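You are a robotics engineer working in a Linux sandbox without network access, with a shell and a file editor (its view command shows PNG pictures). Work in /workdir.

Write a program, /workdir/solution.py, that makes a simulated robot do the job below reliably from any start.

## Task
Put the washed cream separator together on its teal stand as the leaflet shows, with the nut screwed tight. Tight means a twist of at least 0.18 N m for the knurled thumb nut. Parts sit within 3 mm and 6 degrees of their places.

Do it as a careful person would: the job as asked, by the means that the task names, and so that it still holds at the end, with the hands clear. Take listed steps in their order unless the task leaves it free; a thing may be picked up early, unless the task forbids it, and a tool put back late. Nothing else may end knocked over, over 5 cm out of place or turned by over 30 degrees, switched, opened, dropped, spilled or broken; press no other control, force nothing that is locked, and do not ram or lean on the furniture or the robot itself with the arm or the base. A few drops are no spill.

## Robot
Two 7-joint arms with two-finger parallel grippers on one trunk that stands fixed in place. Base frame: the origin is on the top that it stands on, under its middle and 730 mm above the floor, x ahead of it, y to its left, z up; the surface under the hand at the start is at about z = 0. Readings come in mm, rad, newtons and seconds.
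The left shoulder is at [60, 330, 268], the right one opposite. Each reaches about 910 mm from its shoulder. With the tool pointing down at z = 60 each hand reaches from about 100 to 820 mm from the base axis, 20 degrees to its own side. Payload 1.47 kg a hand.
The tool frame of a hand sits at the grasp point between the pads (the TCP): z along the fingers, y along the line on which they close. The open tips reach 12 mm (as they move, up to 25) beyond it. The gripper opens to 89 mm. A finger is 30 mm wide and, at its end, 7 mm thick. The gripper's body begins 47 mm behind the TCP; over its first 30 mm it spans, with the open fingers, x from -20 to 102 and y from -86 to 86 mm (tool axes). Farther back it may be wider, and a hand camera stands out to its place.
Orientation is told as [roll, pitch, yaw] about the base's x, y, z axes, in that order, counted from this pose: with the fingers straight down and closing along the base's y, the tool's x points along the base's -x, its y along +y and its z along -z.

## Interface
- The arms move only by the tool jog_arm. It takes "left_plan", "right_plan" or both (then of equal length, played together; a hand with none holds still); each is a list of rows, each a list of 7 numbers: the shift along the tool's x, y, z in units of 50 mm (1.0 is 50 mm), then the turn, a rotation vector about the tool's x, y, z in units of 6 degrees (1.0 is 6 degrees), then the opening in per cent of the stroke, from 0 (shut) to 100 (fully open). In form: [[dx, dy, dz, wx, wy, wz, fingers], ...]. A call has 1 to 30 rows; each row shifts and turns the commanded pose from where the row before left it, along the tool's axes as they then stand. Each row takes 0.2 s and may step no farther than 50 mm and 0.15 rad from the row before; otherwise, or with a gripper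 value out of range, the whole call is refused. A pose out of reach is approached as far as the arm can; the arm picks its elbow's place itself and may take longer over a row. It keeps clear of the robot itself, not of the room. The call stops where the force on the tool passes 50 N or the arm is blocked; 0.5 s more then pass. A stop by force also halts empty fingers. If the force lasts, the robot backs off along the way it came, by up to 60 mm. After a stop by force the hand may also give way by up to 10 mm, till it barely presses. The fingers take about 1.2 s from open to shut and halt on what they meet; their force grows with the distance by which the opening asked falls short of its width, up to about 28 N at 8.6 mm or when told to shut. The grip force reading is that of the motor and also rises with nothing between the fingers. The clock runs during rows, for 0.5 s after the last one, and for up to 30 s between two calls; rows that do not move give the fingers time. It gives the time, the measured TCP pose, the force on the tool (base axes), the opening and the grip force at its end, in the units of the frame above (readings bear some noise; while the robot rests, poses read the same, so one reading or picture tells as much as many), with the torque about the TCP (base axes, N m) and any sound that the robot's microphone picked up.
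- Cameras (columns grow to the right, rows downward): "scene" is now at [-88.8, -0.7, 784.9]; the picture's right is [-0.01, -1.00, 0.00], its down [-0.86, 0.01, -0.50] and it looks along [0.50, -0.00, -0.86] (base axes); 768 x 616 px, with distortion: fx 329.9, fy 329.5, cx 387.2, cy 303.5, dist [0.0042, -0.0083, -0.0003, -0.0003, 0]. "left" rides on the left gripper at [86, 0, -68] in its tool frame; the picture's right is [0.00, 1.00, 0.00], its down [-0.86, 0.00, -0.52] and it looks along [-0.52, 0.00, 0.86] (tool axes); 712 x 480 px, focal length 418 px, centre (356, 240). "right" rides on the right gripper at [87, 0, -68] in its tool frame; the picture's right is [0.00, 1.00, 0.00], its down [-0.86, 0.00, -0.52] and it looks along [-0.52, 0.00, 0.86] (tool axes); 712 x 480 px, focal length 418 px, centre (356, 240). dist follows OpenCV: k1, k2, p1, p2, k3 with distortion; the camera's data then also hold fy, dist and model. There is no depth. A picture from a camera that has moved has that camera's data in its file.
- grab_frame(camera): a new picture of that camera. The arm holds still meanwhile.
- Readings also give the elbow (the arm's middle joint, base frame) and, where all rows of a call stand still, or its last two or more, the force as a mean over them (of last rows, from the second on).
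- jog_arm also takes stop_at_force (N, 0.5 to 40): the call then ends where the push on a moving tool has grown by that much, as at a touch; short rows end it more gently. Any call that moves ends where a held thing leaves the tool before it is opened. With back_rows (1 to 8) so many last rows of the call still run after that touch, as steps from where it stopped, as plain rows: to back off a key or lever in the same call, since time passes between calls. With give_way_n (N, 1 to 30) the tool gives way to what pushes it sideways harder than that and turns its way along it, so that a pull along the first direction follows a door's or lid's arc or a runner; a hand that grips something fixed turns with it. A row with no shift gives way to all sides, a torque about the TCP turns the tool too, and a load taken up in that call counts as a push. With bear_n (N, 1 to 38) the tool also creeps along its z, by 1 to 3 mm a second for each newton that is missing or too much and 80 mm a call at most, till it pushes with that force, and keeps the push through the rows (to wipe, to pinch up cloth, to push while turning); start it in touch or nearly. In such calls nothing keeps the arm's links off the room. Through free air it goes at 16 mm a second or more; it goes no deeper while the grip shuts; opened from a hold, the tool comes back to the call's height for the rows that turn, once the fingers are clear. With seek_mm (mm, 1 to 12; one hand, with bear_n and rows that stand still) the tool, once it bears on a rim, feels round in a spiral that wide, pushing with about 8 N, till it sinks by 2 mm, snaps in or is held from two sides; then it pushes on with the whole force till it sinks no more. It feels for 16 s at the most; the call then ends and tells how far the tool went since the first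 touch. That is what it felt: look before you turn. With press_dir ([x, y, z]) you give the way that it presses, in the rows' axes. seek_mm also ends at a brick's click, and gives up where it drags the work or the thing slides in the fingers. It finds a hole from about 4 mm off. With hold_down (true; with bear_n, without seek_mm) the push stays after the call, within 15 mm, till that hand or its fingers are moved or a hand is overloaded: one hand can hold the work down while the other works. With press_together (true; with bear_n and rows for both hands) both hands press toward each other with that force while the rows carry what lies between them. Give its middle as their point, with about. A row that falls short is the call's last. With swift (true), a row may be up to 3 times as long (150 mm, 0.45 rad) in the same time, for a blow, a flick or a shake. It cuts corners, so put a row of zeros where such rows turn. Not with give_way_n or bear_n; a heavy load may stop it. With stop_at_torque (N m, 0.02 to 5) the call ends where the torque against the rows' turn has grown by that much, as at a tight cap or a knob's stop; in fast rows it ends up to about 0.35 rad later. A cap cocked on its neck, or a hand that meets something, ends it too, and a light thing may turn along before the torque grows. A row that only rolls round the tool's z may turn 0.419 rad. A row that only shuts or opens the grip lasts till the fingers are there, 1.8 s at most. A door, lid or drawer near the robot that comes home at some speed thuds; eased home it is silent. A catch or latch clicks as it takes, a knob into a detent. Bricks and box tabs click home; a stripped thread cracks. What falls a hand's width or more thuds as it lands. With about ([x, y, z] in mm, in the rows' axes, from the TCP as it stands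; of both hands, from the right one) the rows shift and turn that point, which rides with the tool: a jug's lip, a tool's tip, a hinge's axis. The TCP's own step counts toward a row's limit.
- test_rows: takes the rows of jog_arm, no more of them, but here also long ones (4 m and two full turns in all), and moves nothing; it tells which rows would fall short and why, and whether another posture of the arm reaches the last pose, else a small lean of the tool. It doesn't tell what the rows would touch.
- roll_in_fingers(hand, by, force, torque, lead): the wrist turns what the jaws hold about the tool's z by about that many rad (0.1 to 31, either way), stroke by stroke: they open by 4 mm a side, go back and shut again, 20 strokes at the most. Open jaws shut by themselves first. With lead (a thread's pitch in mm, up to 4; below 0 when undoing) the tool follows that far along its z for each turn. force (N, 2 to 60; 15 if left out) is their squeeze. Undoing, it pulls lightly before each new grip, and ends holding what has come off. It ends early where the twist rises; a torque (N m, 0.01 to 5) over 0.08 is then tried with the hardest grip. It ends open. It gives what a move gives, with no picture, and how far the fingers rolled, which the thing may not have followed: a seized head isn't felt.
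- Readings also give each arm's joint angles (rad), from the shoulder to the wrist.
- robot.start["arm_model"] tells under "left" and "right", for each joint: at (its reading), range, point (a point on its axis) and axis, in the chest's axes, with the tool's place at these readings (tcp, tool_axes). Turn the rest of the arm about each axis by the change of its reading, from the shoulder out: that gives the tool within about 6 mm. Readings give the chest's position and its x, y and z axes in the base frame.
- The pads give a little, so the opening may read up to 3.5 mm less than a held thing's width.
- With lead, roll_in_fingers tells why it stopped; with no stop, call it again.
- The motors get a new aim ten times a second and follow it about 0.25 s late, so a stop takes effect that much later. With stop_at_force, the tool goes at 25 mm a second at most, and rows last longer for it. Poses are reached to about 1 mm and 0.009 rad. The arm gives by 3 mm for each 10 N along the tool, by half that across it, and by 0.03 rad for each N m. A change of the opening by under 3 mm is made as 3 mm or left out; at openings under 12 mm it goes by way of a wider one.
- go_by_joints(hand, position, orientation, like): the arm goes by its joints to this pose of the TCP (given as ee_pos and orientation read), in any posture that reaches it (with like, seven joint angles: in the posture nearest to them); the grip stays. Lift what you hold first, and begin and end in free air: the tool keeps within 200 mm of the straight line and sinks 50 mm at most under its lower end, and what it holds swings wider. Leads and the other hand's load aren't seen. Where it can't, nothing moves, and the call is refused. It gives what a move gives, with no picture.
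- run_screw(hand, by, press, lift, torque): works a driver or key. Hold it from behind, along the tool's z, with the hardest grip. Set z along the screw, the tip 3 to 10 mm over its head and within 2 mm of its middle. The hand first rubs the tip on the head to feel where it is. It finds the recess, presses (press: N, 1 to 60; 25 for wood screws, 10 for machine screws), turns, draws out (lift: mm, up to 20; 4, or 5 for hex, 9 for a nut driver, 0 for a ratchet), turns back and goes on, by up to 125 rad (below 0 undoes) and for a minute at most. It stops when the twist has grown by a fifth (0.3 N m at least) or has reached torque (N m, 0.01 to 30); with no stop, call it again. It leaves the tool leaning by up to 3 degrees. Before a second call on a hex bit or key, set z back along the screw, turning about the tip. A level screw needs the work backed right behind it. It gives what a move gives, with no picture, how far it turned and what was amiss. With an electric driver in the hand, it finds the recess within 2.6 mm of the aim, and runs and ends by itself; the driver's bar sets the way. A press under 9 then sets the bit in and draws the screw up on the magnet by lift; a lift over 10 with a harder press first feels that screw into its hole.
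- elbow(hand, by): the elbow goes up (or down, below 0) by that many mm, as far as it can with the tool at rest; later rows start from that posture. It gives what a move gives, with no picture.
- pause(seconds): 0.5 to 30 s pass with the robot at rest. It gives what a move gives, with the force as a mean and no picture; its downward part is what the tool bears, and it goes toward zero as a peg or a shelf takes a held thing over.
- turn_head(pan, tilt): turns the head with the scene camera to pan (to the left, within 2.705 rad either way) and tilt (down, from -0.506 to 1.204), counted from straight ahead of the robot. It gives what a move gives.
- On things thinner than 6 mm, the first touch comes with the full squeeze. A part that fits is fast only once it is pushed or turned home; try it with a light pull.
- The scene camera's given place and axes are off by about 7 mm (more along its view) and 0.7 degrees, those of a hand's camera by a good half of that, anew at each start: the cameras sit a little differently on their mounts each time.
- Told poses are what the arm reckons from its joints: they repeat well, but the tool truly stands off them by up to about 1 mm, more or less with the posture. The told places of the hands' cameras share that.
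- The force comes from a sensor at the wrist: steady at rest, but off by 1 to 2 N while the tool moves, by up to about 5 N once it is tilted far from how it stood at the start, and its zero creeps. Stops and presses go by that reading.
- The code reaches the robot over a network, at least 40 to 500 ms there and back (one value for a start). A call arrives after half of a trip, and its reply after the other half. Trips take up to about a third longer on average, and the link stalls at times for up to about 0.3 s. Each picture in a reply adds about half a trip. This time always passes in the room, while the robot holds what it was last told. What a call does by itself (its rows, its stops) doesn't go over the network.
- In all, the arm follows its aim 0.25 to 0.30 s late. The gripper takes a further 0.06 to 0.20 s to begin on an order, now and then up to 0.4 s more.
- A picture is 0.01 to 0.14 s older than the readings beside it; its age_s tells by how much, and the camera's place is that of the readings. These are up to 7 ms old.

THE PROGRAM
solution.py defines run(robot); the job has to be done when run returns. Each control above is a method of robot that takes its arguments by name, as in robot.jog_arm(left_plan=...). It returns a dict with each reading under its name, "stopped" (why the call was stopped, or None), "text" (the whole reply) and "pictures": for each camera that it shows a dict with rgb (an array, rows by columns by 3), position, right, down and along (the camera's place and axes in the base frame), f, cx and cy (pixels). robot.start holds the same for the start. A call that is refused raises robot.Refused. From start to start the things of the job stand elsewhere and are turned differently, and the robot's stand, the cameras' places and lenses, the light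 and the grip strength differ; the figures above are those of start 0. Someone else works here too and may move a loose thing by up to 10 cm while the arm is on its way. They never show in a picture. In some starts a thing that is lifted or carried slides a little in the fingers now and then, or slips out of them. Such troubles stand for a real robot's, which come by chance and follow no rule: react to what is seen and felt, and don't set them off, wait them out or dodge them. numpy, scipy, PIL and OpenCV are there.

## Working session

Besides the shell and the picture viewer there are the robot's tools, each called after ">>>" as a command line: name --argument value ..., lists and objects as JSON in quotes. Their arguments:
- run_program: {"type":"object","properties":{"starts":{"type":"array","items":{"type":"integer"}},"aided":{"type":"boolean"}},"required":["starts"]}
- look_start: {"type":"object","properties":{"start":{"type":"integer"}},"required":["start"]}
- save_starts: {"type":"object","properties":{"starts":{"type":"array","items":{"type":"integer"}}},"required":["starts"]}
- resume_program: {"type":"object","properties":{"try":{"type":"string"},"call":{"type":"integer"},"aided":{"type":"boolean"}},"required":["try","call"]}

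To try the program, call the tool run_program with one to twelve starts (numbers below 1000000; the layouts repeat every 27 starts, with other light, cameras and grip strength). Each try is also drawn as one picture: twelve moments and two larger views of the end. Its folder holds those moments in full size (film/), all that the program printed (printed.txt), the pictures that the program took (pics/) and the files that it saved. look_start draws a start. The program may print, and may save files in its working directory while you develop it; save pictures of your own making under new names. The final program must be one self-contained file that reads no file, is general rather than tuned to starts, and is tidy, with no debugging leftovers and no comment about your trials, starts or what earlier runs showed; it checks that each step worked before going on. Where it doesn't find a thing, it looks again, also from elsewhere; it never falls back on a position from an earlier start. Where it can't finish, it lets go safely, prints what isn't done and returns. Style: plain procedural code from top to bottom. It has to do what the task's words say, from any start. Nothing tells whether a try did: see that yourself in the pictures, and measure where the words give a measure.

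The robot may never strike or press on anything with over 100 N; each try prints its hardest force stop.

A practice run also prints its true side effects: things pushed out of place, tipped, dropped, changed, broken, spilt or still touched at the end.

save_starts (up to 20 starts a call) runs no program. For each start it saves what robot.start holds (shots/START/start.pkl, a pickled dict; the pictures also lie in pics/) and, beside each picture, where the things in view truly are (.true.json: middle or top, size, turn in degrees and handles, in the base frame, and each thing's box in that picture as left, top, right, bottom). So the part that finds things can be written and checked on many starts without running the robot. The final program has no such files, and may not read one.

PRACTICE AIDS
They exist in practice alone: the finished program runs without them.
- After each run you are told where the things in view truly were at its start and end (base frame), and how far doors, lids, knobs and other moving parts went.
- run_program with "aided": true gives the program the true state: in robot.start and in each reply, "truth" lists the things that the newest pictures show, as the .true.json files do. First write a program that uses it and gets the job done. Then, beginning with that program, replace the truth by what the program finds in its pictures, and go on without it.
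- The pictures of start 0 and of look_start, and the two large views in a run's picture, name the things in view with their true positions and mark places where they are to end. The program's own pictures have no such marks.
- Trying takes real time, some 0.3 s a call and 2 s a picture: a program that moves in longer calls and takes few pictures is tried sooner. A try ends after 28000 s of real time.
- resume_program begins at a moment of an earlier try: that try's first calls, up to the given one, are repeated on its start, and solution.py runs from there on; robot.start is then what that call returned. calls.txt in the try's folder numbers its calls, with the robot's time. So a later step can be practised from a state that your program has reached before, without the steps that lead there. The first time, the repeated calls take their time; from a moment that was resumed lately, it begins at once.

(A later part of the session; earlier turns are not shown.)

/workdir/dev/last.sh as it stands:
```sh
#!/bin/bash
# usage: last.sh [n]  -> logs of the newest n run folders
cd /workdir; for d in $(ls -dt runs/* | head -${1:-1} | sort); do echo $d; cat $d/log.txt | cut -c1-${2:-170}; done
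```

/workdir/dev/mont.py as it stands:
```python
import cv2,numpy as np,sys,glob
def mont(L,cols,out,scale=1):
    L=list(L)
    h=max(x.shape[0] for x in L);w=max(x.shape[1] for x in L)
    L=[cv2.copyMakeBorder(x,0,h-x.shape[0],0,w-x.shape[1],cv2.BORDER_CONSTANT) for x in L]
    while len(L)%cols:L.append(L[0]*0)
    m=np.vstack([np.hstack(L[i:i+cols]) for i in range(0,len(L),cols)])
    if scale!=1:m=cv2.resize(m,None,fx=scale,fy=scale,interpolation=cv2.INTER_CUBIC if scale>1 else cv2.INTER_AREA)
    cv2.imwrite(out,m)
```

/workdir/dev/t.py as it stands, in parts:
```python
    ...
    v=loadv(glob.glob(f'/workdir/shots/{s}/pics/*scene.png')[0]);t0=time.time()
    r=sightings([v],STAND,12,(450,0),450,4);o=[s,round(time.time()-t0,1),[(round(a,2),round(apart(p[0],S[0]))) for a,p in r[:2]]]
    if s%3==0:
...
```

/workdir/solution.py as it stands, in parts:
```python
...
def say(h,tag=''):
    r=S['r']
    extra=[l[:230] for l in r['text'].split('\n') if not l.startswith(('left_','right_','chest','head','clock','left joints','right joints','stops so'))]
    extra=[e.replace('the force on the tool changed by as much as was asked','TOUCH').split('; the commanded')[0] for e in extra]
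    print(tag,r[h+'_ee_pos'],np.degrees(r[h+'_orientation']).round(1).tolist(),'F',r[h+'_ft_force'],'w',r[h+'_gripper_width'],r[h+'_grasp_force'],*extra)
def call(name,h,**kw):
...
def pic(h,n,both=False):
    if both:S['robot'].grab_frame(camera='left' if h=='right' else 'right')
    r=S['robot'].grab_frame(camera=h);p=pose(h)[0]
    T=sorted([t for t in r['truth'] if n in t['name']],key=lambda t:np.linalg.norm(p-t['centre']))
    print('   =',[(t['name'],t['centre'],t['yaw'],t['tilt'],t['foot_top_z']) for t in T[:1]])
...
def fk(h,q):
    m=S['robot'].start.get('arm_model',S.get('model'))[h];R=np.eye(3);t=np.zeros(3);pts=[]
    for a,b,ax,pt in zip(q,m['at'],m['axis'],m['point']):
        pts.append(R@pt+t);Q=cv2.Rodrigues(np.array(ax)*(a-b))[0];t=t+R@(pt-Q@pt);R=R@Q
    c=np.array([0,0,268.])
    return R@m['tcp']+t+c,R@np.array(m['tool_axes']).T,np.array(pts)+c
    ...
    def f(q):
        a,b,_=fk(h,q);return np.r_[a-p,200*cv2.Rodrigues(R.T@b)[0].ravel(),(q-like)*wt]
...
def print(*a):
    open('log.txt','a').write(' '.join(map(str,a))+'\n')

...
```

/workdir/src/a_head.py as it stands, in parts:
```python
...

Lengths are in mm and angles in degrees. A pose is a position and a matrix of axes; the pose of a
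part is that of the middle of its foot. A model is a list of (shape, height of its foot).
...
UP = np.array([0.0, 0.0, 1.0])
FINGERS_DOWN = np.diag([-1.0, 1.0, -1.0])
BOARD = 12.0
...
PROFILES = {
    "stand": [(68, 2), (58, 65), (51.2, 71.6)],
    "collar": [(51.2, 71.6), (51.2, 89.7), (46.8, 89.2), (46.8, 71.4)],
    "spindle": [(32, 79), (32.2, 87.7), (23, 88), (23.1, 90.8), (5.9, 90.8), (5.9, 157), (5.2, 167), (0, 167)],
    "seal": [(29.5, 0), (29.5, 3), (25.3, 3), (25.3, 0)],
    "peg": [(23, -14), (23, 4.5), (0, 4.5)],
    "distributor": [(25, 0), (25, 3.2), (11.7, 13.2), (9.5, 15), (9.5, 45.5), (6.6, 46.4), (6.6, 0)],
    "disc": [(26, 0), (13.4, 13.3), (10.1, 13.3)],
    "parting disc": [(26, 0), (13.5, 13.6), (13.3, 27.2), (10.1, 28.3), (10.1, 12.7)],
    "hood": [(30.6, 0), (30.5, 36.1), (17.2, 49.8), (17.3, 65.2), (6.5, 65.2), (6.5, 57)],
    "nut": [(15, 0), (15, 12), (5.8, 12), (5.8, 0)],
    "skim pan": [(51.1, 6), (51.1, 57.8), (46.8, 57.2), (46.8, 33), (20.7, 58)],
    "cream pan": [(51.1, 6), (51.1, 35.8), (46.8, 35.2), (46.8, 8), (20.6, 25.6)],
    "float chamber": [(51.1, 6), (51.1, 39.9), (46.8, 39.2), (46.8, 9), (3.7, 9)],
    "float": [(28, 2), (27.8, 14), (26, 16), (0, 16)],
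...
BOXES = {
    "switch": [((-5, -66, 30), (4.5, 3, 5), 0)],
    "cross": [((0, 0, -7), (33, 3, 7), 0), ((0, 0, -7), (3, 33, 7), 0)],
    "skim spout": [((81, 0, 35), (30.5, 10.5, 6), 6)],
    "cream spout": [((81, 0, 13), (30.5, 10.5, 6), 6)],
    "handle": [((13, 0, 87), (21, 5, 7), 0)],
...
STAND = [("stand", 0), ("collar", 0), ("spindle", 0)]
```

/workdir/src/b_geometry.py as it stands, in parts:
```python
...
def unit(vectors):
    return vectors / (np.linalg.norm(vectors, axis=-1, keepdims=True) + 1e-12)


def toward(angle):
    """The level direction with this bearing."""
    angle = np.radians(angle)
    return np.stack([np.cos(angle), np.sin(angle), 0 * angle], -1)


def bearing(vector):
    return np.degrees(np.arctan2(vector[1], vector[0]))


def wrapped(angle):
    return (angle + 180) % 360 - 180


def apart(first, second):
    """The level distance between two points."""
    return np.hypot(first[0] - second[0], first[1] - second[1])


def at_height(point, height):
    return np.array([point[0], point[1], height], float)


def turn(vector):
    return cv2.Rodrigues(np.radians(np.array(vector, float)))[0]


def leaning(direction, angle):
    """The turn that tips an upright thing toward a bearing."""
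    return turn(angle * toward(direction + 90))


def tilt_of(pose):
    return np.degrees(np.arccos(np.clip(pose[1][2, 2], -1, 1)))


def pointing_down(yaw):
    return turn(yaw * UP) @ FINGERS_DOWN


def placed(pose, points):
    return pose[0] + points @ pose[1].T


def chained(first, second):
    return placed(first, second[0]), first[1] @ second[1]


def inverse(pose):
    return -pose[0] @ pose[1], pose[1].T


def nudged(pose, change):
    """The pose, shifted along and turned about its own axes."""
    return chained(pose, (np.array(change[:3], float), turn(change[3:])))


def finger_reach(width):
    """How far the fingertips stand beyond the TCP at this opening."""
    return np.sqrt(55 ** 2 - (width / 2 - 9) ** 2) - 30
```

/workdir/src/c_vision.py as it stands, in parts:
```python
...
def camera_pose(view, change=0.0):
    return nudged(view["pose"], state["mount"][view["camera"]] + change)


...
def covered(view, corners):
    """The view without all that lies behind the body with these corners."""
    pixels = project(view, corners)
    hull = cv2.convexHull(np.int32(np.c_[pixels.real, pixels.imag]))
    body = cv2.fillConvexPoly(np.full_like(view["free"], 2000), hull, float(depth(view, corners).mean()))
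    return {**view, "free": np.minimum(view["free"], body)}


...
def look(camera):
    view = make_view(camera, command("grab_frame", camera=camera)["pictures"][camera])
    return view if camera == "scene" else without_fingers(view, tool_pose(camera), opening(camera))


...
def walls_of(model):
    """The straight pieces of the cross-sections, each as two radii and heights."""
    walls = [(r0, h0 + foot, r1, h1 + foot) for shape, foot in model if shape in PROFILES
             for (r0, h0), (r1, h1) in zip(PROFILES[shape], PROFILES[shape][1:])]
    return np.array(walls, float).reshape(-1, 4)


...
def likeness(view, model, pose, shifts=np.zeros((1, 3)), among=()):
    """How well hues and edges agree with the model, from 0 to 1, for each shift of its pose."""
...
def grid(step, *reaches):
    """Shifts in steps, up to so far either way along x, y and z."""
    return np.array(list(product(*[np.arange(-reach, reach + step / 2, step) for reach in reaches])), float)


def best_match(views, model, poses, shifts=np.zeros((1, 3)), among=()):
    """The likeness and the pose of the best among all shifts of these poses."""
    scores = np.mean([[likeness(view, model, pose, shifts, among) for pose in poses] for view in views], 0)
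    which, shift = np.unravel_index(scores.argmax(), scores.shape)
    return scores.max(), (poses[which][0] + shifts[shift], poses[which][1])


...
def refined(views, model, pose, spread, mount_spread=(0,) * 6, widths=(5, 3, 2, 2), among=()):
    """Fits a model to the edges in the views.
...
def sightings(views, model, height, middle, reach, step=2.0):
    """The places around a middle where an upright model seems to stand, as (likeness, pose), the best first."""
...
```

```bash
cd /workdir; cat >> src/a_head.py <<'E'

# The leaflet's steps: each part, and the height of its foot over that of the stand.
STEPS = [("seal", 88), ("distributor", 91), *[("disc", 95.5 + 3 * k) for k in range(8)], ("parting disc", 119.5),
         ("hood", 91), ("nut", 156), ("skim pan", 84), ("cream pan", 136), ("float chamber", 166),
         ("float", 175), ("tank", 200), ("tap", 209)]
# What sticks out from a part, and its bearing in the leaflet, where the stand's switch is at -90.
POINTERS = {"skim pan": ("skim spout", 215), "cream pan": ("cream spout", -20), "tap": ("handle", 0)}
# For each part: the hand, the height at which it waits, and its grip: how far from the axis, how high,
# the width there, and the opening with which the fingers come.
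PARTS = {
    "seal": dict(hand="right", rest=26, out=25, high=7, width=9, wide=20),
    "distributor": dict(hand="right", rest=BOARD, out=0, high=33, width=19, wide=40),
    "disc": dict(hand="right", rest=29.8, out=0, high=-1, width=52, wide=66),
    "parting disc": dict(hand="right", rest=30, out=0, high=23, width=26, wide=44),
    "hood": dict(hand="right", rest=BOARD, out=0, high=59, width=34, wide=52),
    "nut": dict(hand="right", rest=BOARD, out=0, high=10, width=30, wide=48),
    "skim pan": dict(hand="left", rest=BOARD, out=47.7, high=57, width=6, wide=16),
    "cream pan": dict(hand="left", rest=BOARD, out=47.7, high=31, width=6, wide=16),
    "float chamber": dict(hand="left", rest=BOARD, out=47.7, high=33, width=6, wide=18),
    "float": dict(hand="left", rest=BOARD, out=0, high=11, width=56, wide=72),
    "tank": dict(hand="left", rest=BOARD, out=71, high=70, width=7, wide=22),
    "tap": dict(hand="left", rest=BOARD, out=12, high=89, width=10, wide=26),
}
E
cat > src/d_motion.py <<'E'


# ---------------------------------------------------------------- moving

def command(name, **arguments):
    reply = getattr(state["robot"], name)(**arguments)
    state["readings"].update(reply)
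    return reply


def tool_pose(hand):
    axes = Rotation.from_euler("xyz", state["readings"][hand + "_orientation"]).as_matrix() @ FINGERS_DOWN
    return np.array(state["readings"][hand + "_ee_pos"], float), axes


def opening(hand):
    return state["readings"][hand + "_gripper_width"]


def shoulder(hand):
    return np.add(state["arms"][hand]["point"][0], state["readings"]["chest position"])


def easy_yaw(hand, point):
    """The yaw with which the wrist is in the middle of its range over a point."""
    return 180 + bearing(point - shoulder(hand))


def wrist_twist(hand, pose):
    return wrapped(bearing(-pose[1][:, 0]) - easy_yaw(hand, pose[0]))


def posture(hand, pose):
    """The joint angles that reach a pose with the elbow up, over the line from the shoulder to the wrist."""
    arm = state["arms"][hand]
    usual = np.array([np.radians(bearing(pose[0] - shoulder(hand))) * arm["axis"][0][2], 0, 0, 1.8, 0, 1.2, 0])

    def misses(joints):
        link = np.array(state["readings"]["chest position"], float), np.eye(3)
        for angle, axis, point in zip(np.degrees(joints - arm["at"]), np.array(arm["axis"]), arm["point"]):
            link = chained(link, (point - turn(angle * axis) @ point, turn(angle * axis)))
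        shift, axes = chained(inverse(pose), chained(link, (np.array(arm["tcp"]), np.transpose(arm["tool_axes"]))))
        return np.r_[shift, 200 * Rotation.from_matrix(axes).as_rotvec(), 0.01 * (joints - usual), joints[2]]

    low, high = np.transpose(arm["range"])
    return least_squares(misses, usual, bounds=(low + 0.05, high - 0.05), max_nfev=60).x.tolist()


def glide(hand, *poses, step=45, **options):
    """Moves the tool through the poses in straight lines. Tells whether it got there."""
    rows, start = [], state["aim"][hand]
    for before, after in zip((start, *poses), poses):
        shift, axes = chained(inverse(before), after)
        twist = Rotation.from_matrix(axes).as_rotvec(degrees=True)
        count = int(max(np.linalg.norm(shift) / step, np.linalg.norm(twist) / 8)) + 1
        rows += [np.r_[shift @ turn(twist * k / count) / count / 50, twist / count / 6,
                       state["fingers"][hand]].tolist() for k in range(count)]
    state["aim"][hand] = poses[-1]
    for first in range(0, len(rows), 30):
        reply = command("jog_arm", **{hand + "_plan": rows[first:first + 30]}, **options)
        if "row's line" in (reply["stopped"] or ""):
            line = unit(poses[-1][0] - start[0])
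            state["aim"][hand] = start[0] + line * ((tool_pose(hand)[0] - start[0]) @ line), poses[-1][1]
            return False
        if reply["stopped"] or "out of reach" in reply["text"]:
            state["aim"][hand] = tool_pose(hand)
            return not reply["stopped"] and np.linalg.norm(tool_pose(hand)[0] - poses[-1][0]) < 2
    return True


def feel(hand, pose, step=4, force=3):
    """Moves the tool gently till it touches something. Tells whether it got to the pose."""
    return glide(hand, pose, step=step, stop_at_force=force)


def set_fingers(hand, width):
    state["fingers"][hand] = min(width / 0.889, 100)
    glide(hand, state["aim"][hand])


def raised(pose, by):
    return pose[0] + by * UP, pose[1]


def backed(pose, by):
    return pose[0] - by * pose[1][:, 2], pose[1]


def travel(hand, pose, height):
    """Takes the tool up to a height, across, and down to the pose."""
    if state["aim"][hand][0][2] < height - 1:
        glide(hand, raised(state["aim"][hand], height - state["aim"][hand][0][2]))
    here, above = state["aim"][hand], raised(pose, max(height - pose[0][2], 0))
    try:
        reply = command("go_by_joints", hand=hand, position=above[0].tolist(), like=posture(hand, above),
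                        orientation=Rotation.from_matrix(above[1] @ FINGERS_DOWN).as_euler("xyz").tolist())
        state["aim"][hand] = tool_pose(hand) if reply["stopped"] else above
    except state["robot"].Refused:
        middle = (here[0] + above[0]) / 2
        yaw = easy_yaw(hand, middle) + (wrist_twist(hand, here) + wrist_twist(hand, above)) / 2
        glide(hand, (middle, pointing_down(yaw)), above, step=30)
    if np.linalg.norm(state["aim"][hand][0] - pose[0]) > 0.1:
        glide(hand, above, pose)


def park(hand):
    spot = at_height(shoulder(hand), 380) + (380, 0, 0)
    travel(hand, (spot, pointing_down(180)), 380)
E
cat > src/e_find.py <<'E'


# ---------------------------------------------------------------- the stand

def stack_top():
    return BOARD + walls_of(state["stack"])[:, 1::2].max()


def over_stand(hand, rise, yaw=None):
    """A tool pose so far over the top of what is on the stand."""
    spot = at_height(state["stand"][0], stack_top() + rise)
    return spot, pointing_down(easy_yaw(hand, spot) if yaw is None else yaw)


def spot_stand():
    """Finds the stand roughly with the scene camera, turning the head if need be."""
    for pan in (0.0, 0.4, -0.4):
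        command("turn_head", pan=pan, tilt=1.0)
        found = sightings([look("scene")], state["stack"], BOARD, (450, 0), 480, step=4)
        if found and found[0][0] > 0.3:
            state["stand"] = found[0][1]
            return
    raise RuntimeError("the stand was not found")


def calibrate(hand):
    """Looks at the stand from all round, to learn where it is and how the camera sits on the hand."""
    views, places = [], []
    for twist, rise in ((0, 150), (-135, 60), (-45, 90), (45, 60), (135, 90), (90, 170), (-90, 170)):
        yaw = easy_yaw(hand, state["stand"][0]) + twist
        travel(hand, over_stand(hand, rise, yaw), stack_top() + 55)
        view = watch_stand(hand)
        if places and apart(state["stand"][0], places[-1]) > 25:
            return calibrate(hand)
        views.append(view)
        places.append(state["stand"][0])
    rows, sides = [], []
    for view, place in zip(views, places):
        eye, axes = camera_pose(view)
        ray = unit(place + 90 * UP - eye)
        across = np.eye(3) - np.outer(ray, ray)
        rows.append(np.c_[across[:, :2], -across @ axes[:, :2]])
        sides.append(across[:, :2] @ place[:2])
    solved = np.linalg.lstsq(np.vstack(rows), np.concatenate(sides), rcond=None)[0]
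    state["mount"][hand][:2] += solved[2:]
    state["stand"] = refined(views, state["stack"], (at_height(solved, BOARD), state["stand"][1]),
                             (3, 3, 0, 0, 0, 0), (3, 3, 3, 0.4, 0.4, 0.4), widths=(8, 6, 4, 3, 2, 2))


def update_stand(view, reach):
    """Brings the stand's place up to date from a view. Tells whether it was seen within reach of the old one."""
    step = 1 if reach < 20 else 2
    score, pose = best_match([view], state["stack"], [state["stand"]], grid(step, reach, reach, 0))
    pose = refined([view], state["stack"], pose, (2, 2, 0, 0, 0, 0))
    if max(score, likeness(view, state["stack"], pose)[0]) < 0.33:
        return False
    state["stand"] = pose
    return True


def watch_stand(hand):
    """Takes a picture that shows the stand, looking for it anew if it is no longer there."""
    for _ in range(3):
        view = look(hand)
        if update_stand(view, 44):
            return view
        park(hand)
        spot_stand()
        travel(hand, over_stand(hand, 130), stack_top() + 130)
    raise RuntimeError("the stand was lost from sight")


def read_switch(hand):
    """Learns how the stand is turned, from its switch."""
    poses = [(state["stand"][0], turn(angle * UP)) for angle in range(0, 360, 2)]
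    for twist in (90, 0, 160, -90, -160):
        spot, axes = over_stand(hand, 60, easy_yaw(hand, state["stand"][0]) + twist)
        travel(hand, (spot + 90 * axes[:, 0], axes), stack_top() + 55)
        view = look(hand)
        facing = [pose for pose in poses if placed(inverse(pose), camera_pose(view)[0])[1] < -110]
        score, pose = best_match([view], [("switch", 0)], facing)
        if score > 0.2:
            state["stand"] = refined([view], [("switch", 0)], pose, (0, 0, 0, 0, 0, 3))
            return
    raise RuntimeError("the stand's switch was not found")


# ---------------------------------------------------------------- finding parts

def model_of(name):
    return [(name, 0)] + ([(POINTERS[name][0], 0)] if name in POINTERS else [])


def landmark(name):
    """The round model by which a waiting part is spotted."""
    return [("holder", 0)] if name == "tap" else [(name, 0)]


def with_bearing(views, name, pose):
    """The pose of a spotted part with its spout or handle the right way. The tap leans in its holder."""
    if name not in POINTERS:
        return pose
    poses = [(pose[0], turn(angle * UP)) for angle in range(0, 360, 2)]
    if name == "tap":
        poses = [nudged(upright, (-0.6, 0, 0.4, 0, 5, 0)) for upright in poses]
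    return best_match(views, model_of(name)[1:], poses, grid(1.5, 1.5, 1.5, 0))[1]


def survey(hand, direction, distance):
    """Looks down on the board beside the stand and notes where the parts for this hand are."""
    target = state["stand"][0] + distance * toward(direction)
    outward = bearing(target - shoulder(hand))
    spot = shoulder(hand) + np.clip(apart(target, shoulder(hand)), 260, 620) * toward(outward)
    travel(hand, (at_height(spot, 340), leaning(outward, -24) @ pointing_down(outward + 180)), stack_top() + 55)
    set_fingers(hand, 89)
    view = look(hand)
    waiting = [name for name, _ in state["steps"] if PARTS[name]["hand"] == hand]
    for name in dict.fromkeys(waiting):
        found = sightings([view], landmark(name), PARTS[name]["rest"], target, 360)
        state["seen"][name] = [with_bearing([view], name, pose) for score, pose in found
                               if score > 0.3 and apart(pose[0], state["stand"][0]) > 80][:waiting.count(name)]


def close_look(hand, name, guess):
    """Measures a part from just over it. Gives None if it is not there."""
    for _ in range(3):
        travel(hand, backed(choose_grip(hand, name, guess), 110 if hand == "left" else 75), stack_top() + 45)
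        view, upright = look(hand), (at_height(guess[0], PARTS[name]["rest"]), np.eye(3))
        score, pose = best_match([view], landmark(name), [upright], grid(1, 14, 14, 0))
        if score > 0.4:
            pose = with_bearing([view], name, refined([view], landmark(name), pose, (2, 2, 0, 0, 0, 0)))
            spread = (1, 1, 0, 2, 2, 4) if name == "tap" else (1, 1, 0, 0, 0, 3 * (name in POINTERS))
            return refined([view], model_of(name), pose, spread)
        found = sightings([view], landmark(name), PARTS[name]["rest"], guess[0], 135, step=1.5)
        if not found or found[0][0] < 0.35:
            return None
        guess = with_bearing([view], name, found[0][1])
    return None


def locate(hand, name):
    """The pose of the next such part, with the hand over it."""
    side = 1 if hand == "left" else -1
    for direction in (None, 45 + 90 * side, 45 + 45 * side, 45 + 135 * side, 45, 45 + 90 * side):
        if direction is not None:
            survey(hand, direction, 250)
        while state["seen"].get(name):
            pose = close_look(hand, name, state["seen"][name].pop(0))
            if pose:
                return pose
    raise RuntimeError(f"the {name} was not found")


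# ---------------------------------------------------------------- choosing a grip

def posts(model, pose):
    """Upright cylinders that enclose a model, each as the middle of its top and its radius."""
    found = []
    for shape, foot in model:
        if shape in PROFILES:
            radius, height = np.max(PROFILES[shape], 0)
            found.append((placed(pose, (foot + height) * UP), radius))
        for middle, halves, _ in BOXES.get(shape, []):
            found += [(placed(pose, middle + np.array([share * halves[0], 0, foot + halves[2] + 3])), halves[1] + 4)
                      for share in (-0.8, 0, 0.8)]
    return found


def clearance(points):
    """The least gap between these points and the stand or the waiting parts."""
    around = posts(state["stack"], state["stand"])
    around += [post for name, poses in state["seen"].items() for pose in poses for post in posts(model_of(name), pose)]
    return min(np.maximum(apart(points.T, top) - radius, points[:, 2] - top[2]).min() for top, radius in around)


def hand_points(width):
    """Points on the underside of the hand, in the tool's frame."""
    tip, pad = finger_reach(width), width / 2
    return np.array([*product((-15, 0, 15), (-pad - 12, pad + 12), (tip, tip - 20)),
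                     *product((-15, 15), (-pad - 36, pad + 36), (tip - 40,)),
                     *product(np.linspace(-20, 102, 9), np.linspace(-86, 86, 12), (-47,))])


def grip_pose(hand, name, pose, side, flipped):
    """The tool pose that grips a part with the fingers closing along a bearing, in the part's own axes."""
    part = PARTS[name]
    contact = placed(pose, part["out"] * toward(0 if name == "tap" else side) + part["high"] * UP)
    axes = pose[1] @ leaning(side, 3 * (name == "tank")) @ pointing_down(side + (-90 if flipped else 90))
    if not part["out"]:
        stretch = np.clip((apart(contact, shoulder(hand)) - 660) / 4.4, 0, 36)
        axes = axes @ turn((0, stretch, 0))
    return backed((contact, axes), finger_reach(part["width"]) - 7)


def seat_pose(name, height):
    stand = state["stand"]
    return stand[0] + height * UP, stand[1] @ turn(POINTERS[name][1] * UP) if name in POINTERS else np.eye(3)


def choose_grip(hand, name, pose):
    """The grip that is clear of the neighbours and easy for the arm, both here and on the stand."""
    def merit(tool):
        on_stand = chained(seat_pose(name, 0), chained(inverse(pose), tool))
        twist, later, reach = abs(wrist_twist(hand, tool)), abs(wrist_twist(hand, on_stand)), apart(tool[0], shoulder(hand))
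        room = min(clearance(placed(tool, hand_points(PARTS[name]["wide"]))), 12)
        strain = max(twist, later, 155) - 155 + max(225 - reach, 0) + twist * (0.3 if reach > 680 else 0.01)
        return room - strain - 0.005 * later

    sides = (90,) if name == "tap" else range(90, 271, 15) if name in POINTERS else range(0, 360, 10)
    flips = (False,) if name == "seal" or not PARTS[name]["out"] else (False, True)
    return max((grip_pose(hand, name, pose, side, flipped) for side in sides for flipped in flips), key=merit)
E
cat > src/f_steps.py <<'E'


# ---------------------------------------------------------------- picking and placing

def holds(hand, name):
    return abs(opening(hand) - PARTS[name]["width"]) < 4


def pick(hand, name, pose):
    """Takes a part up. Gives its pose in the tool's frame, or None if it is not in the fingers."""
    grip = choose_grip(hand, name, pose)
    state["fingers"][hand] = PARTS[name]["wide"] / 0.889
    if abs(wrist_twist(hand, grip) - wrist_twist(hand, state["aim"][hand])) > 40:
        travel(hand, backed(grip, 75), stack_top() + 45)
    glide(hand, backed(grip, 60), step=10)
    if name == "seal":
        feel(hand, backed(grip, 4))
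        feel(hand, backed(grip, -4), step=1, force=2)
        glide(hand, raised(state["aim"][hand], -0.7))
    elif not feel(hand, grip):
        glide(hand, backed(state["aim"][hand], 1.5))
    if np.linalg.norm(tool_pose(hand)[0] - grip[0]) < 4:
        set_fingers(hand, 0)
    hold = chained(inverse(tool_pose(hand)), pose)
    hold[0][1] = chained(inverse(grip), pose)[0][1]
    spot, axes = state["aim"][hand]
    glide(hand, (spot + 32 * pose[1][:, 2], axes), step=6)
    return hold if holds(hand, name) else None


def measure_hold(view, hand, name, hold):
    """The pose of the held part in the tool's frame; it may have slid or swung between the pads."""
    tool, model = tool_pose(hand), model_of(name)
    pads = (finger_reach(opening(hand)) - 7) * UP
    swings = [(pads - turn((0, angle, 0)) @ pads, turn((0, angle, 0))) for angle in range(-21, 22, 3)]
    slid = best_match([view], model, [chained(tool, chained(swing, hold)) for swing in swings],
                      grid(0.8, 8, 0, 8) @ tool[1].T)[1]
    spread = (0.5, 0.5, 0.1, 0.3, 0.3, 1.0 * (name in POINTERS))
    poses = [refined([view], model, pose, spread, widths=(6, 4, 3, 2)) for pose in (chained(tool, hold), slid)]
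    scores = [likeness(view, model, pose)[0] for pose in poses]
    return chained(inverse(tool), poses[int(scores[1] > scores[0] + 0.08)])


def bring_over(hand, name, height, hold):
    """Carries a part to just over its place and lines it up. Gives the tool pose that would seat it."""
    rise = (36 if name == "tap" else stack_top() - BOARD - height + 10)
    seated = chained(seat_pose(name, height), inverse(hold))
    travel(hand, raised(seated, rise), stack_top() + 25 + seated[0][2] - BOARD - height)
    view = look(hand)
    hold = measure_hold(view, hand, name, hold)
    rims = np.vstack([radius * toward(np.arange(0, 360, 15)) + level * UP for radius, level in PROFILES[name]])
    before = state["stand"]
    update_stand(covered(view, placed(chained(tool_pose(hand), hold), 1.05 * rims)), 8)
    if hand == "left" and apart(before[0], state["stand"][0]) < 2:
        state["stand"] = before
    seated = chained(seat_pose(name, height), inverse(hold))
    glide(hand, raised(seated, rise - 4))
    return seated


def let_go(hand, name):
    set_fingers(hand, PARTS[name]["width"] + (5 if name == "float" else 9))
    glide(hand, raised(state["aim"][hand], 25), step=8)


def put_on(hand, name, height, hold):
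    seated = bring_over(hand, name, height, hold)
    drop = max(109 - height, 4) if name == "disc" else -2
    if not feel(hand, raised(seated, drop), step=3):
        if tool_pose(hand)[0][2] - seated[0][2] > max(drop, 0) + 4:
            glide(hand, *[state["aim"][hand]] * 3, bear_n=4, seek_mm=3)
            state["aim"][hand] = tool_pose(hand)
            feel(hand, (at_height(tool_pose(hand)[0], seated[0][2] + drop), seated[1]), step=3)
    let_go(hand, name)


def is_seated(hand, name, height):
    """Looks whether a part sits in its place on the stand."""
    yaw = bearing(-state["aim"][hand][1][:, 0])
    top = max(stack_top(), BOARD + height + walls_of([(name, 0)])[:, 1::2].max())
    travel(hand, over_stand(hand, top - stack_top() + 60, yaw), top + 50)
    set_fingers(hand, 89)
    view, model = look(hand), model_of(name)
    below = [(shape, foot - height) for shape, foot in state["stack"]]
    seat = seat_pose(name, height)
    score, pose = best_match([view], model, [raised(seat, 3)], grid(1, 2, 2, 6), among=below)
    pose = refined([view], model, pose, (0.5, 0.5, 1, 2, 2, 2 * (name in POINTERS)), among=below)
    state["check"] = score, pose[0] - seat[0], tilt_of(pose)
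    return score > 0.3 and np.linalg.norm(pose[0] - seat[0]) < 3 and tilt_of(pose) < 5


# ---------------------------------------------------------------- the seal, the nut and the tap

def unpeg_seal(hand, pose):
    """Lifts the seal off its peg with a touch of both fingers and lays it on the board beside it."""
    view = look(hand)
    crosses = [(pose[0], turn(angle * UP)) for angle in range(0, 90, 2)]
    cross = best_match([view], [("cross", 0)], crosses, among=[("peg", 0), ("seal", 0)])[1]
    ring = 30 * toward(np.arange(0, 360, 20)) + at_height(pose[0], BOARD)
    yaw = max(bearing(cross[1][:, 0]) + np.arange(45, 360, 90),
              key=lambda way: min(clearance(ring + 65 * toward(way)), 5)
              - 0.05 * apart(pose[0] + 65 * toward(way), shoulder(hand)))
    axes = pointing_down(yaw if abs(wrapped(yaw - easy_yaw(hand, pose[0]))) < 130 else yaw + 180)
    way = [(at_height(pose[0] + out * toward(yaw), level), axes)
           for out, level in ((0, 35), (0, 47), (32, 50), (65, 48), (65, 35))]
    state["fingers"][hand] = 68 / 0.889
    travel(hand, raised(way[0], 60), 130)
    feel(hand, way[0])
    set_fingers(hand, 57.7)
    glide(hand, *way[1:])
    set_fingers(hand, 68)
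    glide(hand, raised(way[-1], 75))
    view = look(hand)
    score, flat = best_match([view], [("seal", 0)], [(at_height(way[-1][0], BOARD), np.eye(3))], grid(1, 25, 25, 0))
    return refined([view], [("seal", 0)], flat, (2, 2, 0, 0, 0, 0)) if score > 0.5 else None


def put_seal_on(hand, name, height, hold):
    """Threads the seal over the spindle aslant, so that the held side lands first, beside the step."""
    side = easy_yaw(hand, state["stand"][0]) - 80
    axes = leaning(side, 28) @ pointing_down(side + 90)
    held = seat_pose(name, height + 1)[0] + 27.8 * toward(side)
    seated = held - axes @ (hold[0][0], -2.4, 24), axes
    travel(hand, raised(seated, 105), stack_top() + 70)
    look(hand)
    feel(hand, raised(seated, 10), force=2)
    feel(hand, raised(seated, -3), step=1.5, force=2)
    glide(hand, raised(state["aim"][hand], 1.5))
    set_fingers(hand, 15)
    glide(hand, backed(state["aim"][hand], 30), step=6)


def screw_nut_on(hand, name, height, hold):
    """Starts the nut on its thread in one grip, then runs it down and tightens it."""
    yaw = easy_yaw(hand, state["stand"][0]) + 155
    seated = chained(seat_pose(name, height), inverse(hold))
    hold = nudged(hold, (0, 0, 0, 0, 0, bearing(-seated[1][:, 0]) - yaw))
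    seated = bring_over(hand, name, height, hold)
    feel(hand, raised(seated, 7), step=1.5)
    for _ in range(2):
        command("jog_arm", **{hand + "_plan": [[0, 0, 0, 0, 0, 1.25, 0]] * 21}, bear_n=5)
    state["aim"][hand] = tool_pose(hand)
    if feel(hand, raised(tool_pose(hand), 5), step=1, force=2.5):
        raise RuntimeError("the nut did not take the thread")
    for _ in range(8):
        reply = command("roll_in_fingers", hand=hand, by=12, force=30, torque=0.25, lead=2)
        if "torque asked" in reply["text"]:
            break
    state["aim"][hand] = tool_pose(hand)
    let_go(hand, name)


# ---------------------------------------------------------------- the job

def fit_part(name, height):
    hand = PARTS[name]["hand"]
    place = {"seal": put_seal_on, "nut": screw_nut_on}.get(name, put_on)
    for _ in range(3):
        pose = locate(hand, name)
        if name == "seal":
            pose = unpeg_seal(hand, pose)
        hold = pose and pick(hand, name, pose)
        if hold:
            place(hand, name, height, hold)
            is_seated(hand, name, height)
            return
    if name != "seal":
        raise RuntimeError(f"the {name} could not be put on")


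def assemble():
    while state["steps"]:
        name, height = state["steps"][0]
        hand = PARTS[name]["hand"]
        if not state["mount"][hand].any():
            park("left")
            park("right")
            if hand == "right":
                spot_stand()
            calibrate(hand)
            if hand == "left":
                read_switch(hand)
        fit_part(name, height)
        state["stack"].append(state["steps"].pop(0))


def run(robot):
    state.update(robot=robot, readings=dict(robot.start), arms=robot.start["arm_model"], seen={},
                 stack=list(STAND), steps=list(STEPS), fingers={"left": 100, "right": 100},
                 mount={camera: np.zeros(6) for camera in ("left", "right", "scene")})
    state["aim"] = {hand: tool_pose(hand) for hand in ("left", "right")}
    try:
        assemble()
    except (RuntimeError, robot.Refused) as trouble:
        print(f"Stopped: {trouble}. Not put on: {', '.join(name for name, _ in state['steps'])}.")
    for hand in ("left", "right"):
        park(hand)
E
cat > src/z_dev.py <<'E'


# ================= DEV ONLY
import pickle as _pk, time as _tm, traceback as _tb, base64 as _b64
_NAMES={'seal':'seal','distributor':'distrib','disc':'cone disc','parting disc':'parting','hood':'hood','nut':'nut','skim pan':'skim','cream pan':'cream pan','float chamber':'chamber','float':'milk float','tank':'milk tank','tap':'stopper'}
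_D={'n':0,'pics':[],'lv':0}
def _f(x):
    if isinstance(x,tuple) and len(x)==2 and isinstance(x[1],np.ndarray) and x[1].shape==(3,3):
        t=tilt_of(x);return f"<{x[0][0]:.1f} {x[0][1]:.1f} {x[0][2]:.1f} t{min(t,180-t):.1f} y{bearing(x[1][:,0]*(1 if t<90 else -1)):.1f}>"
    if isinstance(x,dict):return 'V'
    if isinstance(x,np.ndarray):return str(x.round(2).tolist()) if x.size<8 else 'A'
    if isinstance(x,(list,tuple)):return '['+' '.join(_f(y) for y in x[:9])+']'
    if isinstance(x,(float,np.floating)):return f'{x:.2f}'
    return str(x)
def _log(k,*a):open('log.txt','a').write(f"{k} {_D['n']} "+' '.join(_f(x) for x in a)+'\n')
_command=command
def command(name,**kw):
    _D['n']+=1
    try:r=_command(name,**kw)
    except state['robot'].Refused as e:_log('!','REFUSED',name,str(e)[:150],kw.get('position'));raise
    ex=[l[:260] for l in r['text'].split('\n') if l and not l.startswith(('left_','right_','chest','head','clock','left joints','right joints','stops so'))]
    ex=[e.replace('the force on the tool changed by as much as was asked','TOUCH').split('; the commanded')[0] for e in ex]
    h=kw.get('hand') or kw.get('camera') or ('left' if 'left_plan' in kw else 'right')
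    if name=='grab_frame':
        T=r.get('truth',[]);nm=state['steps'][0][0] if state['steps'] else 'tap'
        _D['pics'].append(dict(n=_D['n'],cam=h,w=opening(h) if h!='scene' else 0,tool=tool_pose(h) if h!='scene' else None,truth=T,stack=list(state['stack']),name=nm,stand=state.get('stand'),mount={k:v.copy() for k,v in state['mount'].items()},by=[f.name for f in _tb.extract_stack() if f.name!='g'][-3]))
        _pk.dump(_D['pics'],open('pics.pkl','wb'))
        if h!='scene' and T:
            t=sorted([t for t in T if _NAMES[nm] in t['name']],key=lambda t:np.linalg.norm(tool_pose(h)[0]-t['centre']))[:1]+[t for t in T if 'stand' in t['name']]
            _log('=',*[f"{x['name'].split()[-1]} {[int(c) for c in x['centre']]} z{[int(c) for c in x['foot_top_z']]} t{x.get('tilt')} y{x['yaw']:.0f}" for x in t])
    elif name!='turn_head':
        odd=[e for e in ex if 'TOUCH' not in e and name!='roll_in_fingers']
        _log('!' if odd else 't' if ex else 'm',name[:4],tool_pose(h),'w',opening(h),r[h+'_grasp_force'],'F',np.array(r[h+'_ft_force']),*[k for k in kw if k in('bear_n','seek_mm')],*ex)
    return r
def _wrap(n,k,show):
    fn=globals().get(n)
    if fn is None:return
    def g(*a,**kw):
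        if n=='fit_part':
            _log('#',*a,'clock',state['readings']['clock']);_pk.dump({k:v for k,v in state.items() if k not in('robot','readings')},open(f"state_{_D['n']}.pkl",'wb'))
        r=fn(*a,**kw);_log(k,n,*show(a,r));return r
    globals()[n]=g
_wrap('calibrate','*',lambda a,r:(state['mount'][a[0]],state['stand']))
for _n in('read_switch','spot_stand'):_wrap(_n,'*',lambda a,r:(state['stand'],))
_wrap('update_stand','s',lambda a,r:(r,state['stand'],likeness(a[0],state['stack'],state['stand'])[0]))
_wrap('sightings','v',lambda a,r:(a[1][0][0],a[2],[(round(s,2),p[0][:2].round()) for s,p in r[:9 if a[1][0][0]=='disc' else 3]]))
for _n in('close_look','pick','unpeg_seal','bring_over'):_wrap(_n,'*',lambda a,r:(r,))
_wrap('measure_hold','*',lambda a,r:(r,r and likeness(a[0],model_of(a[2]),chained(tool_pose(a[1]),r))[0]))
_wrap('is_seated','*',lambda a,r:(r,state.get('check')))
_run=run
def run(robot):
    if 'arm_model' in robot.start and not _RESUME:_run(robot)
    else:
        state.update(_pk.loads(_b64.b64decode(_RESUME[1])));state.update(robot=robot,readings=dict(robot.start));_D['n']=_RESUME[0]
        state['aim']={h:tool_pose(h) for h in('left','right')}
        if _RESUME[2]:state['steps']=state['steps'][:_RESUME[2]]
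        try:assemble()
        except RuntimeError as e:print(e)
    _log('#','END','left',len(state['steps']),'clock',state['readings']['clock'])
_RESUME=None
E
cat > dev/build.sh <<'E'
#!/bin/bash
# build.sh [dev|final] ; build.sh resume RUN CALL [nsteps] ; extra python via $X
cd /workdir; cat src/[a-y]_*.py > solution.py
[ "$1" = final ] && exit
cat src/z_dev.py >> solution.py
[ "$1" = resume ] && echo "_RESUME=($3,'$(base64 -w0 runs/$2/state_$3.pkl)',${4:-0})" >> solution.py
echo "$X" >> solution.py
python -c "import ast;ast.parse(open('/workdir/solution.py').read())"
E
chmod +x dev/build.sh; dev/build.sh
```

```text
(no output)
```

>>> run_program --starts '[0]' --aided true

```text
start 0: the program ran to its end; ended at 170 s after 91 calls; force stops 0; side effects: none; picture: runs/033_start0/film.png
truly, at the start (base frame, mm): separator stand middle [419.0, -65.0, 96.0], turned 137.0 degrees; rubber bowl seal middle [631.0, -57.0, 28.0], turned 137.0 degrees; milk distributor middle [695.0, -117.0, 35.0], turned 137.0 degrees; cone disc middle [760.0, -177.0, 36.0], turned 137.0 degrees; cone disc middle [824.0, -237.0, 36.0], turned 137.0 degrees; cone disc middle [559.0, -134.0, 36.0], turned 137.0 degrees; cone disc middle [624.0, -194.0, 36.0], turned 137.0 degrees; cone disc middle [688.0, -254.0, 36.0], turned 137.0 degrees; cone disc middle [488.0, -211.0, 36.0], turned 137.0 degrees; cone disc middle [552.0, -271.0, 36.0], turned 137.0 degrees; cone disc middle [617.0, -331.0, 36.0], turned 137.0 degrees; brass parting disc middle [681.0, -391.0, 44.0], turned 137.0 degrees; bowl hood middle [753.0, -314.0, 45.0], turned 137.0 degrees; skim milk pan middle [246.0, 21.0, 41.0], turned -43.0 degrees; cream pan middle [358.0, 122.0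, 30.0], turned -23.0 degrees; float chamber middle [236.0, 311.0, 32.0], turned 137.0 degrees
truly, at the end (base frame, mm): separator stand middle [419.0, -65.0, 96.0], turned 137.0 degrees; rubber bowl seal middle [586.0, -12.0, 14.0], turned 137.0 degrees; milk distributor middle [695.0, -117.0, 35.0], turned 137.0 degrees; cone disc middle [760.0, -177.0, 36.0], turned 137.0 degrees; cone disc middle [824.0, -237.0, 36.0], turned 137.0 degrees; cone disc middle [559.0, -134.0, 36.0], turned 137.0 degrees; cone disc middle [624.0, -194.0, 36.0], turned 137.0 degrees; cone disc middle [688.0, -254.0, 36.0], turned 137.0 degrees; cone disc middle [488.0, -211.0, 36.0], turned 137.0 degrees; cone disc middle [552.0, -271.0, 36.0], turned 137.0 degrees; cone disc middle [617.0, -331.0, 36.0], turned 137.0 degrees; brass parting disc middle [681.0, -391.0, 44.0], turned 137.0 degrees; bowl hood middle [753.0, -314.0, 45.0], turned 137.0 degrees; skim milk pan middle [246.0, 21.0, 41.0], turned -43.0 degrees; cream pan middle [358.0, 122.0, 30.0], turned -23.0 degrees; float chamber middle [236.0, 311.0, 32.0], turned 137.0 degrees
Stopped: the seal was not found. Not put on: seal, distributor, disc, disc, disc, disc, disc, disc, disc, disc, parting disc, hood, nut, skim pan, cream pan, float chamber, float, tank, tap.
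```

```bash
cd /workdir; dev/last.sh 1 220 | grep -v "^m" | head -90
```

```text
runs/033_start0
v 6 sightings stand 12.00 [[0.54 [426.0, -72.0]] [0.24 [114.0, 132.0]] [0.22 [206.0, 268.0]]]
* 6 spot_stand <426.0 -72.0 12.0 t0.0 y0.0>
= 8 seal [631, -57, 28] z[26, 29] t0 y137 stand [419, -65, 96] z[12, 179] t0 y137
s 8 update_stand True <422.7 -65.7 12.0 t0.0 y0.0> 0.71
= 10 seal [631, -57, 28] z[26, 29] t0 y137 stand [419, -65, 96] z[12, 179] t0 y137
s 10 update_stand True <415.9 -66.5 12.0 t0.0 y0.0> 0.66
= 12 seal [631, -57, 28] z[26, 29] t0 y137 stand [419, -65, 96] z[12, 179] t0 y137
s 12 update_stand True <420.7 -67.3 12.0 t0.0 y0.0> 0.71
= 14 seal [631, -57, 28] z[26, 29] t0 y137 stand [419, -65, 96] z[12, 179] t0 y137
s 14 update_stand True <421.5 -62.4 12.0 t0.0 y0.0> 0.69
= 16 seal [631, -57, 28] z[26, 29] t0 y137 stand [419, -65, 96] z[12, 179] t0 y137
s 16 update_stand True <416.6 -61.5 12.0 t0.0 y0.0> 0.70
= 18 seal [631, -57, 28] z[26, 29] t0 y137 stand [419, -65, 96] z[12, 179] t0 y137
s 18 update_stand True <419.9 -60.1 12.0 t0.0 y0.0> 0.70
= 20 seal [631, -57, 28] z[26, 29] t0 y137 stand [419, -65, 96] z[12, 179] t0 y137
s 20 update_stand True <417.4 -68.6 12.0 t0.0 y0.0> 0.71
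* 20 calibrate [0.04, 1.83, 1.95, -0.02, -0.62, -0.11] <418.7 -64.4 12.0 t0.0 y0.0>
= 23 seal [631, -57, 28] z[26, 29] t0 y137 stand [419, -65, 96] z[12, 179] t0 y137
v 23 sightings seal 26 [[0.49 [631.0, -55.0]]]
v 23 sightings distributor 12.00 [[0.53 [623.0, -193.0]] [0.50 [687.0, -253.0]] [0.47 [561.0, -133.0]]]
v 23 sightings disc 29.80 [[0.92 [559.0, -133.0]] [0.90 [623.0, -193.0]] [0.78 [687.0, -253.0]] [0.77 [759.0, -177.0]] [0.75 [487.0, -209.0]] [0.63 [551.0, -269.0]] [0.54 [615.0, -329.0]] [0.35 [557.0, -511.0]] [0.35 [80
v 23 sightings parting disc 30 [[0.75 [679.0, -389.0]]]
v 23 sightings hood 12.00 [[0.75 [751.0, -313.0]] [0.49 [621.0, -201.0]] [0.43 [561.0, -141.0]]]
v 23 sightings nut 12.00 [[0.50 [683.0, -403.0]] [0.46 [549.0, 33.0]]]
= 26 seal [631, -57, 28] z[26, 29] t0 y137 stand [419, -65, 96] z[12, 179] t0 y137
* 26 close_look <630.7 -57.0 26.0 t0.0 y0.0>
= 27 seal [631, -57, 28] z[26, 29] t0 y137 stand [419, -65, 96] z[12, 179] t0 y137
= 36 seal [586, -12, 14] z[12, 15] t0 y137 stand [419, -65, 96] z[12, 179] t0 y137
* 36 unpeg_seal <585.5 -12.2 12.0 t0.0 y0.0>
t 42 jog_ <569.5 6.6 41.7 t0.1 y-140.0> w 20.00 0.10 F [0.5, -0.4, 0.7] stopped in row 2 (right hand): TOUCH
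* 44 pick None
= 48 seal [586, -12, 14] z[12, 15] t0 y137 stand [419, -65, 96] z[12, 179] t0 y137
v 48 sightings seal 26 [[0.24 [587.0, -17.0]]]
v 48 sightings distributor 12.00 [[0.51 [623.0, -193.0]] [0.48 [687.0, -253.0]] [0.47 [559.0, -133.0]]]
v 48 sightings disc 29.80 [[0.92 [559.0, -133.0]] [0.85 [623.0, -193.0]] [0.80 [759.0, -177.0]] [0.75 [487.0, -209.0]] [0.69 [687.0, -253.0]] [0.63 [551.0, -271.0]] [0.61 [617.0, -331.0]] [0.47 [587.0, -21.0]] [0.35 [557
v 48 sightings parting disc 30 [[0.70 [679.0, -389.0]]]
v 48 sightings hood 12.00 [[0.73 [751.0, -313.0]] [0.48 [621.0, -201.0]] [0.44 [561.0, -141.0]]]
v 48 sightings nut 12.00 [[0.45 [549.0, 35.0]] [0.43 [683.0, -403.0]] [0.26 [671.0, -383.0]]]
= 51 seal [586, -12, 14] z[12, 15] t0 y137 stand [419, -65, 96] z[12, 179] t0 y137
v 51 sightings seal 26 [[0.51 [481.0, 110.0]] [0.28 [589.0, -12.0]]]
v 51 sightings distributor 12.00 [[0.64 [695.0, -116.0]] [0.34 [585.0, -12.0]] [0.32 [563.0, -130.0]]]
v 51 sightings disc 29.80 [[0.67 [687.0, -252.0]] [0.67 [559.0, -132.0]] [0.66 [553.0, -270.0]] [0.65 [487.0, -210.0]] [0.61 [759.0, -176.0]] [0.59 [825.0, -236.0]] [0.57 [625.0, -192.0]] [0.51 [695.0, -116.0]] [0.44 [74
v 51 sightings parting disc 30 [[0.50 [679.0, -388.0]] [0.32 [343.0, 140.0]] [0.27 [559.0, 26.0]]]
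v 51 sightings hood 12.00 [[0.59 [751.0, -312.0]] [0.31 [561.0, -136.0]] [0.30 [693.0, -116.0]]]
v 51 sightings nut 12.00 [[0.70 [549.0, 36.0]] [0.27 [681.0, -416.0]] [0.24 [369.0, 142.0]]]
= 54 seal [586, -12, 14] z[12, 15] t0 y137 stand [419, -65, 96] z[12, 179] t0 y137
v 54 sightings seal 26 [[0.41 [581.0, 2.0]] [0.30 [482.0, 111.0]]]
= 58 seal [586, -12, 14] z[12, 15] t0 y137 stand [419, -65, 96] z[12, 179] t0 y137
v 58 sightings seal 26 [[0.39 [485.0, 113.0]] [0.31 [590.0, -9.0]]]
= 62 seal [586, -12, 14] z[12, 15] t0 y137 stand [419, -65, 96] z[12, 179] t0 y137
v 62 sightings seal 26 [[0.46 [583.0, 3.0]] [0.32 [482.0, 113.0]]]
* 62 close_look None
= 66 seal [586, -12, 14] z[12, 15] t0 y137 stand [419, -65, 96] z[12, 179] t0 y137
v 66 sightings seal 26 [[0.37 [583.0, -22.0]]]
v 66 sightings distributor 12.00 [[0.51 [489.0, -208.0]] [0.47 [553.0, -270.0]] [0.39 [425.0, -654.0]]]
v 66 sightings disc 29.80 [[0.94 [489.0, -210.0]] [0.88 [553.0, -270.0]] [0.85 [561.0, -134.0]] [0.67 [625.0, -194.0]] [0.63 [617.0, -330.0]] [0.51 [583.0, -26.0]] [0.46 [429.0, -642.0]] [0.38 [547.0, 16.0]] [0.38 [345.0
v 66 sightings parting disc 30 []
v 66 sightings hood 12.00 [[0.44 [483.0, -216.0]] [0.42 [549.0, -278.0]] [0.34 [621.0, -204.0]]]
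v 66 sightings nut 12.00 [[0.21 [275.0, -450.0]]]
= 69 seal [586, -12, 14] z[12, 15] t0 y137 stand [419, -65, 96] z[12, 179] t0 y137
v 69 sightings seal 26 [[0.27 [590.0, -9.0]]]
* 69 close_look None
= 73 seal [586, -12, 14] z[12, 15] t0 y137 stand [419, -65, 96] z[12, 179] t0 y137
v 73 sightings seal 26 [[0.36 [479.0, 112.0]] [0.29 [585.0, -10.0]]]
v 73 sightings distributor 12.00 [[0.56 [695.0, -118.0]] [0.37 [765.0, -186.0]] [0.35 [585.0, -12.0]]]
v 73 sightings disc 29.80 [[0.67 [623.0, -194.0]] [0.56 [759.0, -178.0]] [0.42 [487.0, -210.0]] [0.42 [581.0, -8.0]] [0.37 [549.0, 38.0]] [0.37 [565.0, -112.0]] [0.26 [389.0, -118.0]] [0.24 [357.0, 234.0]] [0.20 [297.0, 
v 73 sightings parting disc 30 [[0.23 [549.0, 36.0]] [0.21 [353.0, 116.0]]]
v 73 sightings hood 12.00 [[0.33 [755.0, -170.0]] [0.30 [587.0, -4.0]] [0.26 [389.0, -86.0]]]
v 73 sightings nut 12.00 [[0.65 [547.0, 30.0]] [0.32 [341.0, 122.0]] [0.26 [419.0, 94.0]]]
= 76 seal [586, -12, 14] z[12, 15] t0 y137 stand [419, -65, 96] z[12, 179] t0 y137
v 76 sightings seal 26 [[0.36 [581.0, 3.0]] [0.32 [482.0, 112.0]]]
= 80 seal [586, -12, 14] z[12, 15] t0 y137 stand [419, -65, 96] z[12, 179] t0 y137
v 80 sightings seal 26 [[0.38 [484.0, 112.0]] [0.29 [590.0, -8.0]]]
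= 84 seal [586, -12, 14] z[12, 15] t0 y137 stand [419, -65, 96] z[12, 179] t0 y137
v 84 sightings seal 26 [[0.38 [581.0, 1.0]] [0.31 [482.0, 112.0]]]
* 84 close_look None
= 88 seal [586, -12, 14] z[12, 15] t0 y137 stand [419, -65, 96] z[12, 179] t0 y137
v 88 sightings seal 26 [[0.25 [587.0, -19.0]]]
v 88 sightings distributor 12.00 [[0.53 [623.0, -193.0]] [0.50 [687.0, -253.0]] [0.46 [559.0, -135.0]]]
v 88 sightings disc 29.80 [[0.92 [559.0, -133.0]] [0.85 [623.0, -193.0]] [0.80 [759.0, -177.0]] [0.73 [487.0, -209.0]] [0.73 [687.0, -253.0]] [0.66 [551.0, -269.0]] [0.58 [615.0, -331.0]] [0.46 [591.0, -21.0]] [0.36 [373
v 88 sightings parting disc 30 [[0.71 [679.0, -389.0]]]
v 88 sightings hood 12.00 [[0.73 [751.0, -313.0]] [0.46 [621.0, -201.0]] [0.43 [561.0, -141.0]]]
v 88 sightings nut 12.00 [[0.46 [681.0, -403.0]] [0.46 [549.0, 33.0]]]
# 91 END left 19 clock 169.60
```

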